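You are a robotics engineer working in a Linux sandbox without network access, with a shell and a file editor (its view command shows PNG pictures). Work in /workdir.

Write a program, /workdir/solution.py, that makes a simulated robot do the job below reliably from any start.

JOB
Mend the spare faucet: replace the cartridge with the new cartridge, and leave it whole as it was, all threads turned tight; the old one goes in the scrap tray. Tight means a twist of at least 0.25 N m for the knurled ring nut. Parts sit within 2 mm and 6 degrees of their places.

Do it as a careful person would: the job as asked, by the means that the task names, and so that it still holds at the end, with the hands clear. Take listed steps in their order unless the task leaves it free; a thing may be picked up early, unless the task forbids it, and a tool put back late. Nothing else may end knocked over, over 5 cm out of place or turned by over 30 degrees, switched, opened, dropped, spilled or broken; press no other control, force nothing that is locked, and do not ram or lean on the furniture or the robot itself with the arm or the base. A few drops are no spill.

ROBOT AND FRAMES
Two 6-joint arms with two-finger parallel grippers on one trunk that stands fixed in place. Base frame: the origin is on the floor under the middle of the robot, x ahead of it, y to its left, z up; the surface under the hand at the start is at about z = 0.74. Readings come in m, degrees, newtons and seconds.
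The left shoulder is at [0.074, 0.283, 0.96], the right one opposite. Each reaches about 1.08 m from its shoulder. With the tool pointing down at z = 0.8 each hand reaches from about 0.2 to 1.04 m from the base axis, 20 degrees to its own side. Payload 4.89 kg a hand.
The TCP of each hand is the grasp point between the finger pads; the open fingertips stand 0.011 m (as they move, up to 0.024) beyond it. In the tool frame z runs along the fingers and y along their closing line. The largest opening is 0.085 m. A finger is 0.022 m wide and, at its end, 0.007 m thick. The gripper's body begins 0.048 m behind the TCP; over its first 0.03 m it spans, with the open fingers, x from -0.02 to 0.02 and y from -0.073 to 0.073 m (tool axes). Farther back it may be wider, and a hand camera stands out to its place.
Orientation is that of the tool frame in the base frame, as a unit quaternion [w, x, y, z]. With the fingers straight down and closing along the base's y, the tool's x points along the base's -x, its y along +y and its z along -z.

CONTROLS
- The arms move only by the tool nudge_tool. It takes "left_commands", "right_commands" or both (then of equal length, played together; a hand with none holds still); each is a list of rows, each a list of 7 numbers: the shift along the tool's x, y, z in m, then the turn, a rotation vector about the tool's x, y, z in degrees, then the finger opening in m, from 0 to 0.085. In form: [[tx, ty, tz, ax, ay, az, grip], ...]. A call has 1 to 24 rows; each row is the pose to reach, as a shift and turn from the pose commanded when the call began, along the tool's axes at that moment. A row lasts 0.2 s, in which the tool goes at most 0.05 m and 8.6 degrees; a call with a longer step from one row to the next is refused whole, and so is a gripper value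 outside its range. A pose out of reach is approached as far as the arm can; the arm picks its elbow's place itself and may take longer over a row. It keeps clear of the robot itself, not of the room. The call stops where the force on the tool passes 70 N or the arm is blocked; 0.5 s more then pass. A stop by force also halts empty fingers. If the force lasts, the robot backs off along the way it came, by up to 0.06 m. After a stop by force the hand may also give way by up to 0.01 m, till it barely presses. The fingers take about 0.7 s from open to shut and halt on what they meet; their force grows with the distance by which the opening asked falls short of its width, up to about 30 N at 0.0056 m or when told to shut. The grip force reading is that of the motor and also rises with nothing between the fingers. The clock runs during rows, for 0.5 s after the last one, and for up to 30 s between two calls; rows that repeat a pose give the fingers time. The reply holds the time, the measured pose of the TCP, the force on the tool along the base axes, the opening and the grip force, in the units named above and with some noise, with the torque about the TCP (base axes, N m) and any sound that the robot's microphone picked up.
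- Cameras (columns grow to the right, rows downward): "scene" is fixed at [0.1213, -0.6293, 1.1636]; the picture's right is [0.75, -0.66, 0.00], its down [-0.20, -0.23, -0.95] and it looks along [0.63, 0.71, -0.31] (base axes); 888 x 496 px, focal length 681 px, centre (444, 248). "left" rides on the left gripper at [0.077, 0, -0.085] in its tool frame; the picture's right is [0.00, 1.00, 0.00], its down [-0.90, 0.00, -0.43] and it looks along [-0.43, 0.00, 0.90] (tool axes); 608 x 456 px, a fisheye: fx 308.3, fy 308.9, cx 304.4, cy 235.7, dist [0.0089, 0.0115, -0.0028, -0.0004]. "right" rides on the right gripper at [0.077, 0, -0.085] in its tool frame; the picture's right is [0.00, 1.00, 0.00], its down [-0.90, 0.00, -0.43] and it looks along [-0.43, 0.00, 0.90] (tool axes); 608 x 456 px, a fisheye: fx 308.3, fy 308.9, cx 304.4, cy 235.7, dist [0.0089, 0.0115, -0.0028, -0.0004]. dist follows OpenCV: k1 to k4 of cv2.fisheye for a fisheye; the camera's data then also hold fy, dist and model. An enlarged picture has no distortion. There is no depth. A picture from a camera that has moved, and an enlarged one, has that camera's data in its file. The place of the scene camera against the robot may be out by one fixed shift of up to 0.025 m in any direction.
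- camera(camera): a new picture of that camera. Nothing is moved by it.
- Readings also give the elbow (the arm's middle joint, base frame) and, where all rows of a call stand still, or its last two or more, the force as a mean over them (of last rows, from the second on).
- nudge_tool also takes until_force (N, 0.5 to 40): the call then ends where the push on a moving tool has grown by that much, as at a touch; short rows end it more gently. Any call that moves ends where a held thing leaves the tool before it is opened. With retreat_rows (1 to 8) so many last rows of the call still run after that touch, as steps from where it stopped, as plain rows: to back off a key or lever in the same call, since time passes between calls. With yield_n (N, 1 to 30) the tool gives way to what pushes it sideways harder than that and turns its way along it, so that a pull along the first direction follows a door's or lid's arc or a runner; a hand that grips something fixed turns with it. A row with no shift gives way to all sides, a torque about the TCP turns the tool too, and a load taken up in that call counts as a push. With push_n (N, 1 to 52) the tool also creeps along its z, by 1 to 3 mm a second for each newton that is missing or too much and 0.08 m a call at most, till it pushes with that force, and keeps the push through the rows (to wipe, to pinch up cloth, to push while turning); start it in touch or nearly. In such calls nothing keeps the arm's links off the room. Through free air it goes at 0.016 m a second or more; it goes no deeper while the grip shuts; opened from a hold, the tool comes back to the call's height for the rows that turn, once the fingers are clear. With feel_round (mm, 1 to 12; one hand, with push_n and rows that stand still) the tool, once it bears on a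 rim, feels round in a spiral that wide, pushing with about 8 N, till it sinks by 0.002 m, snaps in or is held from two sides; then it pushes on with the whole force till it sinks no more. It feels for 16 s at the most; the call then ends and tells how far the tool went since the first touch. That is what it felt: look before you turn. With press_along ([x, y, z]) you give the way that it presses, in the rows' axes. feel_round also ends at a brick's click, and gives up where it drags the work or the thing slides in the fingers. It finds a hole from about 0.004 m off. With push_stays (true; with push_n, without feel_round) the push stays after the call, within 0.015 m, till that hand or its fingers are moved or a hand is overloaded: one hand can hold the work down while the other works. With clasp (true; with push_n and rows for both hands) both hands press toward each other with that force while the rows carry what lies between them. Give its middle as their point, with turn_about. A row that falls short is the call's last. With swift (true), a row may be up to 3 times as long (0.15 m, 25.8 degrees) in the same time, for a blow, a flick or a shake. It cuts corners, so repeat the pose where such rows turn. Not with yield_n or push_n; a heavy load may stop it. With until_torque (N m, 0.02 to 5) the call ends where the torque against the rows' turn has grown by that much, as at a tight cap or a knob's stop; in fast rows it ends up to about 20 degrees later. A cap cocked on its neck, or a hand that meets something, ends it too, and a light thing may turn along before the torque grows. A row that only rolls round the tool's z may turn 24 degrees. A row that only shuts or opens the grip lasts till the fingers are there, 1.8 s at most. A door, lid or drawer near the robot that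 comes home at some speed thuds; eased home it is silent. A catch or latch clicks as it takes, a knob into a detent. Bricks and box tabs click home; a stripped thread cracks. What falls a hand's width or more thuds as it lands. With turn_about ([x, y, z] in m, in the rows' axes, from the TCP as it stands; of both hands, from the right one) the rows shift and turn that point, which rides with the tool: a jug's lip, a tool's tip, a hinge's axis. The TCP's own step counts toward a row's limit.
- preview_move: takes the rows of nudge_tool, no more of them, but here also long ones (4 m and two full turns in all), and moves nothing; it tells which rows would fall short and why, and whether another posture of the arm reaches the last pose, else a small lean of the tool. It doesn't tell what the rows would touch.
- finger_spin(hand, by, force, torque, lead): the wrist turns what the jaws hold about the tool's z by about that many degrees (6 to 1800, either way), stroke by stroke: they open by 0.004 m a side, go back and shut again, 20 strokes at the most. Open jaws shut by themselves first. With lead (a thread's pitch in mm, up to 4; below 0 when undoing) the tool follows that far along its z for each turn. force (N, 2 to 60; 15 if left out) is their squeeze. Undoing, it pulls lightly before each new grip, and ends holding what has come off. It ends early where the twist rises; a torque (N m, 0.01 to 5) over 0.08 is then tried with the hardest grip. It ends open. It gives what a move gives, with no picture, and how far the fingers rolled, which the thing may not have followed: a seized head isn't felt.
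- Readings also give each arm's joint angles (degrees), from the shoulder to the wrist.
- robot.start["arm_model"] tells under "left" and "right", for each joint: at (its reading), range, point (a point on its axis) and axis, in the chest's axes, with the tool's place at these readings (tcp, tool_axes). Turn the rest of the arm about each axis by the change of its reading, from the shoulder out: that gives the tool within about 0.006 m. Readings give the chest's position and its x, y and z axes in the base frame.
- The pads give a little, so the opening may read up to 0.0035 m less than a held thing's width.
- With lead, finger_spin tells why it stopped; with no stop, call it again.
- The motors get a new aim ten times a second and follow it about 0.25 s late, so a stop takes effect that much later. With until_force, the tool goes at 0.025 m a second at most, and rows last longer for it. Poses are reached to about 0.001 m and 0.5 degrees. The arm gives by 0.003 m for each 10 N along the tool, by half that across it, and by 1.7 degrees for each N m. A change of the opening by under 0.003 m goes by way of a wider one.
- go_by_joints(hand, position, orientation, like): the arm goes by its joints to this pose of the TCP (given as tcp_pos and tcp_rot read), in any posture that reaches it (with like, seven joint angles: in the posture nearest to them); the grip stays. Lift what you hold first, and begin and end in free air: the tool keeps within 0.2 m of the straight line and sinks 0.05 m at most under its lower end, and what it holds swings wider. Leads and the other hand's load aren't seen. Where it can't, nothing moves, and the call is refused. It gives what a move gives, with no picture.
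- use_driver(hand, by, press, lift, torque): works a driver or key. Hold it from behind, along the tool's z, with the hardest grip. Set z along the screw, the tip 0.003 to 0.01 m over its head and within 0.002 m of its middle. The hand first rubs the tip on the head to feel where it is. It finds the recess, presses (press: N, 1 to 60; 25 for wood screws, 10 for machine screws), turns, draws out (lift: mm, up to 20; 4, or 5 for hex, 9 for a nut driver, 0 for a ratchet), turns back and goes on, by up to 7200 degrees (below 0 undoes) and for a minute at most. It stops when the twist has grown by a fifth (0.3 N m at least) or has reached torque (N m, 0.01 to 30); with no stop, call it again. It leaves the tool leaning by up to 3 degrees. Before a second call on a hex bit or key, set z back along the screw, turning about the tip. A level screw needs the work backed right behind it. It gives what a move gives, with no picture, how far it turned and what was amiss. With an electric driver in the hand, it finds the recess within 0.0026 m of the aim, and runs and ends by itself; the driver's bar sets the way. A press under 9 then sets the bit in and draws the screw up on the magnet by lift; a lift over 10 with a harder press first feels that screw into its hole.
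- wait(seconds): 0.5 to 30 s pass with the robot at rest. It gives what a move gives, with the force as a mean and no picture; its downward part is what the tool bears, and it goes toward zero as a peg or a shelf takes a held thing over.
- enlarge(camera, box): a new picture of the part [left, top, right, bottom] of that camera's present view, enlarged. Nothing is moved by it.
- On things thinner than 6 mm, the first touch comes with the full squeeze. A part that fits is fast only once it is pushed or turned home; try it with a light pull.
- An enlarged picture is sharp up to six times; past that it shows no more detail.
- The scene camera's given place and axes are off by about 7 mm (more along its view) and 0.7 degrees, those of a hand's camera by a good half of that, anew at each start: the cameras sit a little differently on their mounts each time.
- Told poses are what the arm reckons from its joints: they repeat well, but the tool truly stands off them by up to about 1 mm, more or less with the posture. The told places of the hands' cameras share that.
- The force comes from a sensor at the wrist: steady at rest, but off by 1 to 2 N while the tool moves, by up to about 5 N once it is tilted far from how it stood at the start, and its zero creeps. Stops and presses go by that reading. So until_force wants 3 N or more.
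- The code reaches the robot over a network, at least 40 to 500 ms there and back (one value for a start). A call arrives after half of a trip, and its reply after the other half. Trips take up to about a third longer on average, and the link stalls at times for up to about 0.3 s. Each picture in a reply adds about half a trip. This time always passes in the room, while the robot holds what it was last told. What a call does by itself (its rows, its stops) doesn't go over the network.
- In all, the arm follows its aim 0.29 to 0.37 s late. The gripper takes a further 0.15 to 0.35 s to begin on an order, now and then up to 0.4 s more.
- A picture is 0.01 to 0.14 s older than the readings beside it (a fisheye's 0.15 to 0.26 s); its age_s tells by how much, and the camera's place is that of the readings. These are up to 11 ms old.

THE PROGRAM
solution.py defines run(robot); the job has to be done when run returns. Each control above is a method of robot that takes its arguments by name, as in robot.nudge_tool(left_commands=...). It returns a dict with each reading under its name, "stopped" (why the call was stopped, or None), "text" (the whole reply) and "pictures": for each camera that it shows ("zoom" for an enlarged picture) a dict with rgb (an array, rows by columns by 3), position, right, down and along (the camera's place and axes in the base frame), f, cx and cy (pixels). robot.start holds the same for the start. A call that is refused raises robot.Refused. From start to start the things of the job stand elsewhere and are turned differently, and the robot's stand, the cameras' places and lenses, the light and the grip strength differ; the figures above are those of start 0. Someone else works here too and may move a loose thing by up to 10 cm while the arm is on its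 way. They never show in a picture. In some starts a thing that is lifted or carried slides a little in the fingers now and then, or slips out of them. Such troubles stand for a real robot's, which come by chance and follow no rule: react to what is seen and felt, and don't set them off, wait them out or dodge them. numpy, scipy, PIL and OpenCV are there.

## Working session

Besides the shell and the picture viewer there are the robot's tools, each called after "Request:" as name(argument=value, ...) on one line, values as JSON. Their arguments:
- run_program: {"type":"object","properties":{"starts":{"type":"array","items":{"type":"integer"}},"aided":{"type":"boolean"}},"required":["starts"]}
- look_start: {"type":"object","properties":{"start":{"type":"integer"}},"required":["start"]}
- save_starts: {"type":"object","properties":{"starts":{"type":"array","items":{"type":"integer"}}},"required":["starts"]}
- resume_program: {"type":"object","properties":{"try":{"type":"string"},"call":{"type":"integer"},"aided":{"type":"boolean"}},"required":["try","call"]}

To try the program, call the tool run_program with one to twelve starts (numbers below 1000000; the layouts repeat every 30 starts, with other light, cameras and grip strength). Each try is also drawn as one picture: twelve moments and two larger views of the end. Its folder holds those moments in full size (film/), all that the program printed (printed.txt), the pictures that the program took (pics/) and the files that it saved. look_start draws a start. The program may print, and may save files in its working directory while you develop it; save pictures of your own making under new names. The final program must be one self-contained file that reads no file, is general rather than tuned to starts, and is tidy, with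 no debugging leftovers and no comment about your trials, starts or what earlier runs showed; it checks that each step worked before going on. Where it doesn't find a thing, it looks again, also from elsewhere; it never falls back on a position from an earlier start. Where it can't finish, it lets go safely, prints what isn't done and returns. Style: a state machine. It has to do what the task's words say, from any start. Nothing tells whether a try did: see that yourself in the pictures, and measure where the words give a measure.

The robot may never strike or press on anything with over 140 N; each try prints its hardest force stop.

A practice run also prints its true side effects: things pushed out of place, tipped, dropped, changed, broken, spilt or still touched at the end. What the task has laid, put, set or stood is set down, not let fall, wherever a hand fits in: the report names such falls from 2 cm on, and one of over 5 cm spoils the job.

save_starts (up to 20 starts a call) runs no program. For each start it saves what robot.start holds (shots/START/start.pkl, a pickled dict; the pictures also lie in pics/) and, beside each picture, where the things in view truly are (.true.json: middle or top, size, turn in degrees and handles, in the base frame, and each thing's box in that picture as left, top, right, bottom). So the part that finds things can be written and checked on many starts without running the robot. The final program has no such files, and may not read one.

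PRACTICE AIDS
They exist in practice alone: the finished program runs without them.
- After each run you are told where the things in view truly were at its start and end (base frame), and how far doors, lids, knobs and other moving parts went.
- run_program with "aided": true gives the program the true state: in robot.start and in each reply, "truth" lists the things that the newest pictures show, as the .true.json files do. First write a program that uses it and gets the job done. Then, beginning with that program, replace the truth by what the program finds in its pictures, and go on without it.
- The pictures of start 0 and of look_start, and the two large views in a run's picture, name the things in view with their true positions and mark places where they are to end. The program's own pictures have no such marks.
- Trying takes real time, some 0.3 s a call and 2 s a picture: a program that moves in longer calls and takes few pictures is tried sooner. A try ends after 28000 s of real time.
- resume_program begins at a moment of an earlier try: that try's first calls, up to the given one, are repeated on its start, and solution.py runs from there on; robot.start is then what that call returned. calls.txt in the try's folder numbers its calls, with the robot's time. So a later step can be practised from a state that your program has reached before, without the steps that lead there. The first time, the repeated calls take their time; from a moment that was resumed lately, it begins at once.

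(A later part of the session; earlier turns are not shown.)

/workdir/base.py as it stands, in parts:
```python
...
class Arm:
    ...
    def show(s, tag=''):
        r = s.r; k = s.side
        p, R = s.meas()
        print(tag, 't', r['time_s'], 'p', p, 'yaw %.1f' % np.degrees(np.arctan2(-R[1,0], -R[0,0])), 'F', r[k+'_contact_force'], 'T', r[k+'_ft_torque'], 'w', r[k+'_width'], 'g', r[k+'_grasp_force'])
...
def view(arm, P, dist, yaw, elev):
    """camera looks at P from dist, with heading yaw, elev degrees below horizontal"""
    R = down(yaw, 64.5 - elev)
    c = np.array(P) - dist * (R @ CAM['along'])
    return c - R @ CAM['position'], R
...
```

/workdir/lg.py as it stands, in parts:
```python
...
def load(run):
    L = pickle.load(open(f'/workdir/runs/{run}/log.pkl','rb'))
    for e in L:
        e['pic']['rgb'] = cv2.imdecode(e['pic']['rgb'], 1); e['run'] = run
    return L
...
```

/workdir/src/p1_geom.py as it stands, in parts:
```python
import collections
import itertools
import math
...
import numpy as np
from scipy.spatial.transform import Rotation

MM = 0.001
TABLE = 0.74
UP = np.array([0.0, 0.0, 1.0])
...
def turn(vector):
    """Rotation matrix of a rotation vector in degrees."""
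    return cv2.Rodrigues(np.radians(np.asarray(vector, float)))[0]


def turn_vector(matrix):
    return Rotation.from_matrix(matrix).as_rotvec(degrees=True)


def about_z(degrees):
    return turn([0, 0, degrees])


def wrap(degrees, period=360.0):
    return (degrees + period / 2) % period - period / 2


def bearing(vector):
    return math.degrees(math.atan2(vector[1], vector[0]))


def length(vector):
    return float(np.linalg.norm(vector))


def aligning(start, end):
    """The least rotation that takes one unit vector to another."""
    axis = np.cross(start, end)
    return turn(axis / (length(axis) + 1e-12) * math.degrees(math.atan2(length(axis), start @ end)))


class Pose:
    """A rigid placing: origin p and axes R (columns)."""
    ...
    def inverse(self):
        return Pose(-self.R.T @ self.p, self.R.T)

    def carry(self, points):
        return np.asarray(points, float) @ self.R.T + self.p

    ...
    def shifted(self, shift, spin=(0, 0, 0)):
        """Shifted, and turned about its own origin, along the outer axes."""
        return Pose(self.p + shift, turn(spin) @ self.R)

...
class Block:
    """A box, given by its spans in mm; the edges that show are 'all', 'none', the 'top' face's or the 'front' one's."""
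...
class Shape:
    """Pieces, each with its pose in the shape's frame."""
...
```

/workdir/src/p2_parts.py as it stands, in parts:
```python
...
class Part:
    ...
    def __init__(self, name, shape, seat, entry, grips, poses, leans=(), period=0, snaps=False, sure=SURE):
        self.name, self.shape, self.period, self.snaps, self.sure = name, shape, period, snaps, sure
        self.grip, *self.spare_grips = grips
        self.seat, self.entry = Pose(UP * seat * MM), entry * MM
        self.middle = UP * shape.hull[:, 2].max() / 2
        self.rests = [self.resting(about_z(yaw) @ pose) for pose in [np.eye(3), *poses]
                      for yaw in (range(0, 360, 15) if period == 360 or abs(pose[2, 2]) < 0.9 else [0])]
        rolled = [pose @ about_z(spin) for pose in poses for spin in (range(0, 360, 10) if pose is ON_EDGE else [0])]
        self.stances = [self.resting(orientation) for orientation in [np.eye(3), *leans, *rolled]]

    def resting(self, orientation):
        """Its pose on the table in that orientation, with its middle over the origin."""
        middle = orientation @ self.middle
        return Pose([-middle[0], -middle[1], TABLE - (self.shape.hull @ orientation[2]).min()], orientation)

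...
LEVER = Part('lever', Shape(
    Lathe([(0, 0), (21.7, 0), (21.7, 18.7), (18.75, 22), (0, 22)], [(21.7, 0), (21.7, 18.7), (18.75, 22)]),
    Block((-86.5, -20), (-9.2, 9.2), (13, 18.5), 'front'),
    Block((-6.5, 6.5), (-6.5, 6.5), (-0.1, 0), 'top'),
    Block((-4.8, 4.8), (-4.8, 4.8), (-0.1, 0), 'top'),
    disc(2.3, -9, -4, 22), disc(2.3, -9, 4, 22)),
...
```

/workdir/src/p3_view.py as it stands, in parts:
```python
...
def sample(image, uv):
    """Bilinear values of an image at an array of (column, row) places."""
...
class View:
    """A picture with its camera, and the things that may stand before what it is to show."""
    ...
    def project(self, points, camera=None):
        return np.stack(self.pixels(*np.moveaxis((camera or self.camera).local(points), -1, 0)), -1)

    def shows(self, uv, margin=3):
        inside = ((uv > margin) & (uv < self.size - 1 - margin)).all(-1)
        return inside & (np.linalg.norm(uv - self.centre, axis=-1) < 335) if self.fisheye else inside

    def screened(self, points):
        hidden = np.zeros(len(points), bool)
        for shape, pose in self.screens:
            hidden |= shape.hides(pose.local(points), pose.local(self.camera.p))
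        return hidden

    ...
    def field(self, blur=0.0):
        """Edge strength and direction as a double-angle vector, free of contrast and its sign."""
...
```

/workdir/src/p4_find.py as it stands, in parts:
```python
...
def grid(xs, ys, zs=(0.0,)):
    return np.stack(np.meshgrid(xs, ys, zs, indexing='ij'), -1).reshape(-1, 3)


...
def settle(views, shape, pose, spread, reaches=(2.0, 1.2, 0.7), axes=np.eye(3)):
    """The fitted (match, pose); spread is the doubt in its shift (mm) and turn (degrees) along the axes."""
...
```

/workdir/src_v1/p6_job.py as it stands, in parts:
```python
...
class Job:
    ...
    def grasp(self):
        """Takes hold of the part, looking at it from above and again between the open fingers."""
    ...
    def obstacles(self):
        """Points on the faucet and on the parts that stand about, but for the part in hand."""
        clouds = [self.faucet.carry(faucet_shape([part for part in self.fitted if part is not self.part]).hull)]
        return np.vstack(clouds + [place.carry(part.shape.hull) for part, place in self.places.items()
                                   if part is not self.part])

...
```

View /workdir/pics/m.png

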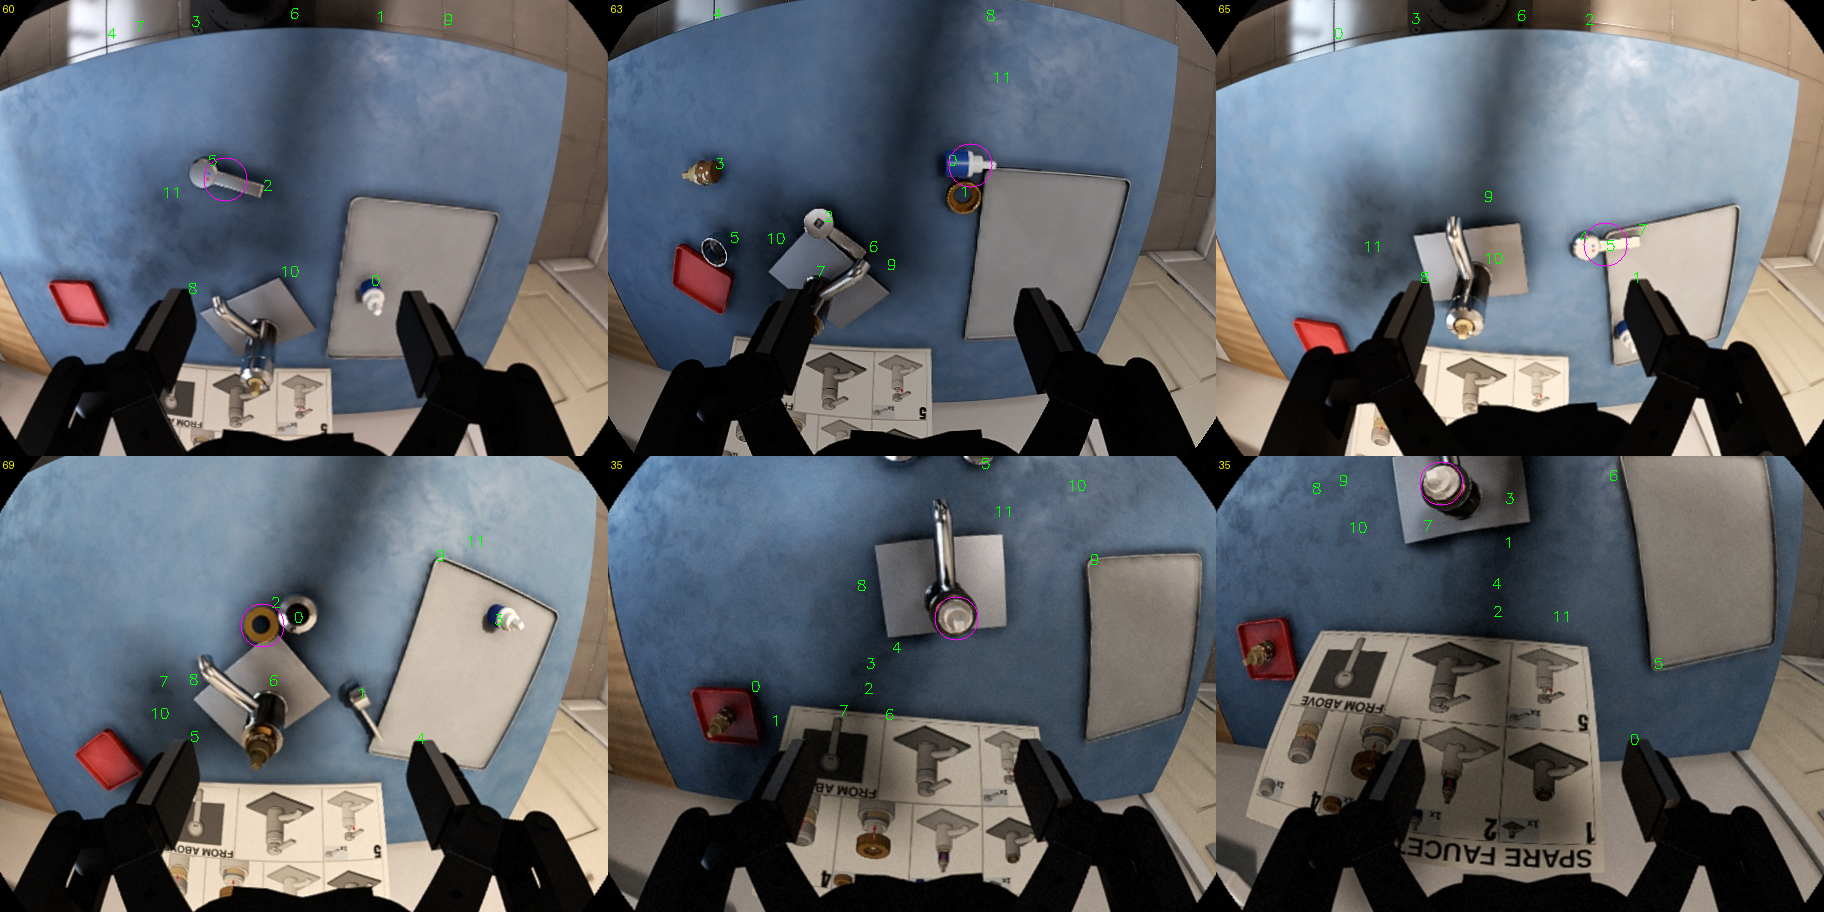

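```bash
cd /workdir; cat > src/p5_hand.py <<'E'


# ---------------------------------------------------------------- the hands

DOWN = np.diag([-1.0, 1.0, -1.0])
TRAVEL = TABLE + 0.2
LOOKOUT = TABLE + 0.34
REACH = 0.888
WRIST = 162


class Setback(Exception):
    """A step didn't work and may be tried again."""


class Dropped(Setback):
    """The held part has left the fingers."""


def tool_pose(position, yaw=0.0, lean=(0, 0, 0)):
    """A tool pose with the fingers down, turned by yaw and then tipped by the rotation vector lean."""
    return Pose(position, turn(lean) @ about_z(yaw) @ DOWN)


def tool_lean(pose):
    return turn_vector(aligning(-UP, pose.R[:, 2]))


def tool_yaw(pose):
    return bearing(turn(-tool_lean(pose)) @ -pose.R[:, 0])


def finger_blocks(width):
    """Spans in mm of the palm and the fingers in the tool frame."""
    half, tip = width / MM / 2, 24 - 13 * (width / 0.085) ** 2.8
    blocks = [((-21, 21), (-73, 73), (-90, -46))]
    for side in (-1, 1):
        for x, inner, outer, end in ((11.5, half - 0.5, half + 8, tip), (14, half + 6, half + 20, tip - 20),
                                     (20, half + 4, min(73, half + 38), tip - 42)):
            blocks.append(((-x, x), sorted((side * inner, side * outer)), (-60, end)))
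    return blocks


@functools.lru_cache
def hand_blocks(width):
    """Spans in m of the fingers, the palm, the wrist and the camera."""
    return np.array(finger_blocks(width) + [((-42, 42), (-45, 45), (-90, -76)), ((40, 102), (-25, 25), (-90, -72))]) * MM


@functools.lru_cache
def hand_corners(grip):
    """The corners of the hand, both shut on that grip and open."""
    return np.array([corner for width in (grip.width, grip.opening) for block in hand_blocks(width)
                     for corner in itertools.product(block[0], block[1], block[2, 1:])])


def clearance(tool, width, points):
    """The gap between points and the hand as it comes along its z to that pose."""
    spans, local = hand_blocks(width), tool.local(points)[:, None]
    gaps = np.maximum(np.maximum(spans[:, :2, 0] - local[..., :2], local[..., :2] - spans[:, :2, 1]), 0)
    return np.hypot(gaps[..., 0], gaps[..., 1])[local[..., 2] < spans[:, 2, 1]].min(initial=1.0)


class Hand:
    """One arm with its gripper and camera."""

    def __init__(self, robot, side, readings):
        self.robot, self.side, self.readings = robot, side, readings
        self.sign = 1 if side == 'left' else -1
        self.base = np.add(robot.start['chest position'], robot.start['arm_model'][side]['point'][0])
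        self.lens = View(robot.start['pictures'][side])
        self.bracket = self.pose.inverse() * self.lens.told
        self.mount = None
        self.opening = 0.085
        self.load = self.grip = self.grasp = self.grasp_width = None
        self.snapped = False

    # ------------------------------------------------------------ readings and reach

    def read(self, name):
        return np.array(self.readings[f'{self.side}_{name}'], float)

    @property
    def pose(self):
        w, x, y, z = self.read('tcp_rot')
        return Pose(self.read('tcp_pos'), Rotation.from_quat([x, y, z, w]).as_matrix())

    @property
    def width(self):
        return float(self.read('width'))

    @property
    def push(self):
        return float(self.read('contact_force')[2])

    @property
    def twist(self):
        return float(self.read('ft_torque')[2])

    @property
    def awkward(self):
        """Whether it holds a part otherwise than by the grip for fitting."""
        return bool(self.load) and self.grip is not self.load.grip

    def heading(self, point):
        """The bearing of the arm's plane with the wrist over that point."""
        line = (point - self.base)[:2]
        return bearing(line) + self.sign * math.degrees(math.asin(0.133 / max(length(line), 0.2)))

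    def posture(self, pose):
        """The axes of the arm's plane, and the centres of the wrist's outer and inner joint, for a tool pose."""
        outer = pose.p - 0.242 * pose.R[:, 2]
        plane = about_z(self.heading(outer))
        link = np.cross(pose.R[:, 2], plane[:, 1])
        return plane, outer, outer - 0.1 * link / length(link)

    def wrist(self, pose):
        """How far the wrist is rolled from the middle of its range in that pose."""
        _, outer, inner = self.posture(pose)
        return bearing((inner - outer) @ pose.R)

    def manages(self, pose, obstacles):
        """Whether the arm can take up the pose, with its wrist clear of the table, the obstacles and the other arm."""
        plane, outer, inner = self.posture(pose)
        forearm = inner + self.sign * 0.133 * plane[:, 1]
        return (0.25 < length(forearm - self.base) < 0.812 and abs(self.wrist(pose)) < 145
                and inner[2] > TABLE + 0.11 and outer[0] > 0.22 and self.sign * outer[1] > -0.2
                and all(np.linalg.norm(obstacles - joint, axis=1).min() > 0.085 for joint in (outer, inner, forearm)))

    def reaches(self, point):
        return 0.25 < length((point - self.base)[:2]) < REACH

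    def over(self, point, height=TRAVEL):
        """The place at that height and within reach that is nearest to being over the point."""
        line = (point - self.base)[:2]
        return np.append(point[:2] - line * max(0, 1 - (REACH - 0.002) / length(line)), height)

    # ------------------------------------------------------------ moving

    def note(self, reply):
        self.readings.update(reply)
        self.snapped |= any('heard' in line and 'snap' in line for line in reply['text'].splitlines())
        if self.load and self.width < self.grasp_width / 2:
            part, self.load = self.load, None
            raise Dropped(f'the {part.name} slipped out of the fingers')
        return reply

    def play(self, rows, **options):
        """Plays rows of (shift, turn); tells whether a touch or a twist ended them."""
        commands = [[*map(float, shift), *map(float, spin), float(self.opening)] for shift, spin in rows]
        reply = self.note(self.robot.nudge_tool(**{f'{self.side}_commands': commands}, **options))
        if reply['stopped'] and not options:
            raise Setback(f"the {self.side} arm was stopped: {reply['stopped']}")
        return bool(reply['stopped'])

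    def wait(self):
        self.note(self.robot.wait(seconds=0.5))

    def line(self, start, goal, step):
        """Poses that lead to the goal, the way round that the wrist can turn."""
        (yaw, lean), (goal_yaw, goal_lean) = ((tool_yaw(pose), tool_lean(pose)) for pose in (start, goal))
        before, after = (bearing(self.posture(pose)[0][:, 0]) + self.wrist(pose) for pose in (start, goal))
        swing = after - before + wrap(goal_yaw - yaw - after + before)
        count = math.ceil(max(length(goal.p - start.p) / step, (abs(swing) + length(goal_lean - lean)) / 8, 0.5))
        return [tool_pose(start.p + t * (goal.p - start.p), yaw + t * swing, lean + t * (goal_lean - lean))
                for t in np.arange(1, count + 1) / count]

    def go(self, *goals, step=0.035, touch=None):
        """Moves through the goals; tells whether it touched something on the way."""
        start = self.pose
        path = [pose for ends in zip((start, *goals), goals) for pose in self.line(*ends, step)]
        while path:
            steps = [start.inverse() * pose for pose in path[:24]]
            rows = list(itertools.takewhile(lambda row: length(row[1]) < 165, ((s.p, turn_vector(s.R)) for s in steps)))
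            if self.play(rows, **({'until_force': touch} if touch else {})):
                return True
            start, path = path[len(rows) - 1], path[len(rows):]
        if length(self.pose.p - goals[-1].p) > 0.012:
            raise Setback(f'the {self.side} arm fell short of its goal')
        return False

    def travel(self, goal):
        """Moves to the goal by way of the height at which nothing is in the way."""
        ends = self.pose, goal
        level = TRAVEL + 0.06 * (self.awkward or any(length(tool_lean(pose)) > 30 for pose in ends))
        vias = [pose.shifted(UP * (level - pose.p[2])) for pose in ends if pose.p[2] < level - 0.006]
        self.go(*vias, goal, step=0.03 if self.load else 0.04)

    def sink(self, depth, step=2.5 * MM):
        """Lowers the commanded pose (raises it if below zero), also against a contact, and lets the force settle."""
        count = math.ceil(abs(depth) / step)
        shift = -depth * self.pose.R[2]
        self.play([(shift * min(1, k / count), (0, 0, 0)) for k in range(1, count + 3)])

    def back_out(self, step):
        """Draws back the way the fingers point, and on up to the height of travel."""
        if self.pose.p[2] < TRAVEL - 0.006:
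            back = self.pose * Pose(-UP * min(0.055, TRAVEL - self.pose.p[2]))
            self.go(back, back.shifted(UP * (TRAVEL - back.p[2])), step=step)

    def roll(self, angle, advance=0.0, rate=24, **options):
        """Rolls about the tool's z, clockwise from above, and goes along it."""
        count = max(1, math.ceil(abs(angle) / rate))
        return self.play([((0, 0, advance * k / count), (0, 0, angle * k / count)) for k in range(1, count + 1)],
                         **options)

    def fingers(self, opening):
        self.opening = opening
        self.play([((0, 0, 0), (0, 0, 0))])

    def take(self, part, grip, grasp):
        """Notes that the fingers hold the part by that grip; grasp is its pose in the tool frame."""
        self.load, self.grip, self.grasp, self.grasp_width = part, grip, grasp, self.width

    def release(self):
        self.load = None
        self.fingers(self.grip.opening)

    def rest(self):
        self.travel(tool_pose([0.5, 0.44 * self.sign, LOOKOUT]))

    def look(self, points=None, screens=()):
        """The camera's whole view, or an enlarged one of those points; screens may stand before what it is to show."""
        self.wait()
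        if points is None:
            picture = self.note(self.robot.camera(camera=self.side))['pictures'][self.side]
        else:
            uv = self.lens.project(points, self.pose * self.bracket * (self.mount or Pose()))
            middle, half = (uv.min(0) + uv.max(0)) / 2, np.clip(np.ptp(uv, axis=0).max() / 2 + 10, 55, 228)
            corner = np.clip(middle - half, 0, self.lens.size - 2 * half)
            box = [int(value) for value in (*corner, *(corner + 2 * half))]
            picture = self.note(self.robot.enlarge(camera=self.side, box=box))['pictures']['zoom']
        fingers = Shape(*[Block(*spans, 'none') for spans in finger_blocks(self.width)])
        return View(picture, self.mount, [(fingers, self.pose), *screens])
E
sed -i 's/^import itertools/import functools\nimport itertools/' src/p1_geom.py
git mv 2>/dev/null; mv src/p6_job.py src/p7_job.py
cat > src/p6_plan.py <<'E'


# ---------------------------------------------------------------- planning grasps
# Costs are on one scale, on which a degree of needless turning counts about one.

PAD = 15 * MM
PAD_SPOTS = grid(np.arange(-8, 9, 4), [0], [12, 16, 20]) * MM
APPROACH = 0.05


def cheapest(options, surcharge):
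    """The option with the least total among (cost, option) pairs; the slower surcharge is worked out only as needed."""
    least, chosen = math.inf, None
    for cost, option in sorted(options, key=lambda pair: pair[0]):
        if cost >= least:
            break
        total = cost + surcharge(option)
        if total < least:
            least, chosen = total, option
    return chosen


def crowding(gap):
    return math.inf if gap < 2.5 * MM else 2e4 * max(0, 0.012 - gap)


def fitting_pose(part, place, spin=0):
    """The tool's pose for holding the part from straight above it."""
    return place * Pose(part.grip.point + UP * PAD, about_z(spin) @ DOWN)


def plan_from_above(hand, part, place, obstacles, yaw):
    """A tool pose on a standing part, clear of the obstacles and turned from that yaw as little as may be, or None."""
    spins = np.arange(0, 360, 180) if part.period else np.arange(0, 360, 15) + yaw - place.yaw
    tools = [fitting_pose(part, place, spin) for spin in spins if place.tilt < 35]
    options = [(abs(wrap(tool_yaw(tool) - yaw)) + 400 * abs(tool.R[2, 1])
                + 200 * (part is LEVER and tool.R[:, 0] @ place.R[:, 0] > 0), tool)
               for tool in tools if abs(hand.wrist(tool)) < WRIST + 6]
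    return cheapest(options, lambda tool: crowding(clearance(tool, part.grip.opening, obstacles)))


def stance_costs(part, grip, grasp):
    """How poor each of the part's stances is for setting it down when it is held so."""
    tool, ups = grasp.inverse(), part.stance_ups
    gap = (tool.carry(hand_corners(grip)) @ ups.T).min(0) + part.stance_heights - TABLE
    part_tilt, tool_tilt = np.degrees(np.arccos(np.clip([ups[:, 2], -ups @ tool.R[:, 2]], -1, 1)))
    return (1.5 * part_tilt + (tool_tilt / 10) ** 2 + 30 * np.maximum(0, tool_tilt - 65)
            + 4e4 * np.maximum(0, 2 * MM - gap))


def closing_lines(grip, place):
    """The nearly level directions in which the fingers can shut on that grip."""
    axis = place.R[:, 2]
    if grip.line is None:
        lines = [turn(axis * angle) @ about_z(bearing(axis))[:, 1] for angle in range(0, 360, 15)]
    else:
        lines = [place.R @ grip.line * side for side in (-1, 1)]
    return [line for line in lines if abs(line[2]) < 0.5]


def slanted_grasps(part, place):
    """(cost, (grip, tool pose)) for all ways to hold a lying part that keep the hand off what it lies on."""
    floor = min(place.carry(part.shape.hull)[:, 2].min(), TABLE + 0.012) + 1.5 * MM
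    for grip in part.spare_grips:
        for line, pitch in itertools.product(closing_lines(grip, place), range(-65, 66, 5)):
            level = about_z(bearing(line) - 90)
            axes = aligning(level[:, 1], line) @ level @ DOWN @ turn([0, pitch, 0])
            for pad in PAD_SPOTS:
                tool = Pose(place.carry(grip.point) - axes @ pad, axes)
                if tool.carry(hand_corners(grip))[:, 2].min() > floor:
                    strain = (pitch / 10) ** 2 + 40 * abs(line[2]) + 2.5 * length(pad - UP * PAD) / MM
                    yield strain + stance_costs(part, grip, tool.inverse() * place).min(), (grip, tool)


def plan_slanted(hands, part, place, obstacles, whim):
    """The (hand, grip, tool pose) that lets a badly lying part be set down best, or None; whim(hand, tool) adds cost."""
    hull = place.carry(part.shape.hull)
    close = obstacles[np.linalg.norm(obstacles - place.p, axis=1) < 0.3]

    def surcharge(option):
        hand, grip, tool = option
        near = tool * Pose(-UP * APPROACH)
        if not (hand.manages(tool, obstacles) and hand.manages(near, obstacles)
                and clearance(tool, grip.width + 3 * MM, hull) > 0):
            return math.inf
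        way = [tool, *(near.shifted(UP * rise) for rise in (0.02, 0.045, 0.07, 0.1))]
        return crowding(min(clearance(pose, grip.opening, close) for pose in way))

    return cheapest([(cost + whim(hand, tool), (hand, grip, tool))
                     for cost, (grip, tool) in slanted_grasps(part, place) for hand in hands], surcharge)


def plan_place(hand, stance, view, wish, obstacles):
    """A pose in that stance for the held part, on bare table near the wished place and with room for the hand."""
    part, to_tool = hand.load, hand.grasp.inverse()
    view.field()
    relief = cv2.dilate(view.relief, np.ones((3, 3)))
    hull = stance.carry(part.shape.hull)[::3, :2]
    patch = grid(*[np.arange(-0.15, 0.15, 0.004)] * 2, [TABLE])
    patch = patch[cKDTree(hull).query(patch[:, :2])[0] < 0.035]
    around, room = cKDTree(obstacles[:, :2]), 0.08 if stance.tilt > 5 else 0.04

    def surcharge(spot):
        tool, uv = spot * stance * to_tool, view.project(spot.carry(patch))
        if not (view.shows(uv).all() and hand.manages(tool, obstacles)):
            return math.inf
        apart = around.query(hull @ spot.R[:2, :2].T + spot.p[:2])[0].min()
        return (1500 * max(0, np.percentile(sample(relief, uv), 98) - 0.05) + 5e3 * max(0, room - apart)
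                + crowding(clearance(tool, hand.grip.opening, obstacles) - 0.008)
                + 1000 * max(0, view.screened(spot.carry(patch[::8])).mean() - 0.1))

    options = []
    for yaw in range(-180, 180, 10):
        tool = Pose(wish * [1, 1, 0], about_z(yaw)) * stance * to_tool
        cost = abs(hand.wrist(tool)) + 200 * abs(tool.R[0, 2]) + 2 * abs(wrap(stance.yaw + yaw)) * (part is LEVER)
        if abs(hand.wrist(tool)) < 145:
            options += [(cost + 500 * length((spot - wish)[:2]), Pose(spot, about_z(yaw)))
                        for spot in grid(np.arange(0.36, 0.66, 0.02), np.arange(-0.28, 0.29, 0.02))]
    spot = cheapest(options, surcharge)
    return spot and spot * stance
E
python3 - <<'E'
s=open('/workdir/src/p1_geom.py').read()
s=s.replace("from scipy.spatial.transform","from scipy.spatial import cKDTree\nfrom scipy.spatial.transform")
open('/workdir/src/p1_geom.py','w').write(s)
s=open('/workdir/src/p2_parts.py').read()
s=s.replace('''        self.stances = [self.resting(orientation) for orientation in [np.eye(3), *leans, *rolled]]
''','''        self.stances = [self.resting(orientation) for orientation in [np.eye(3), *leans, *rolled]]
        self.stance_ups = np.array([stance.R[2] for stance in self.stances])
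        self.stance_heights = np.array([stance.p[2] for stance in self.stances])
''')
open('/workdir/src/p2_parts.py','w').write(s)
E
sed -i 's/p\[1-5\]/p[1-6]/' dv.py
```

```text
(no output)
```

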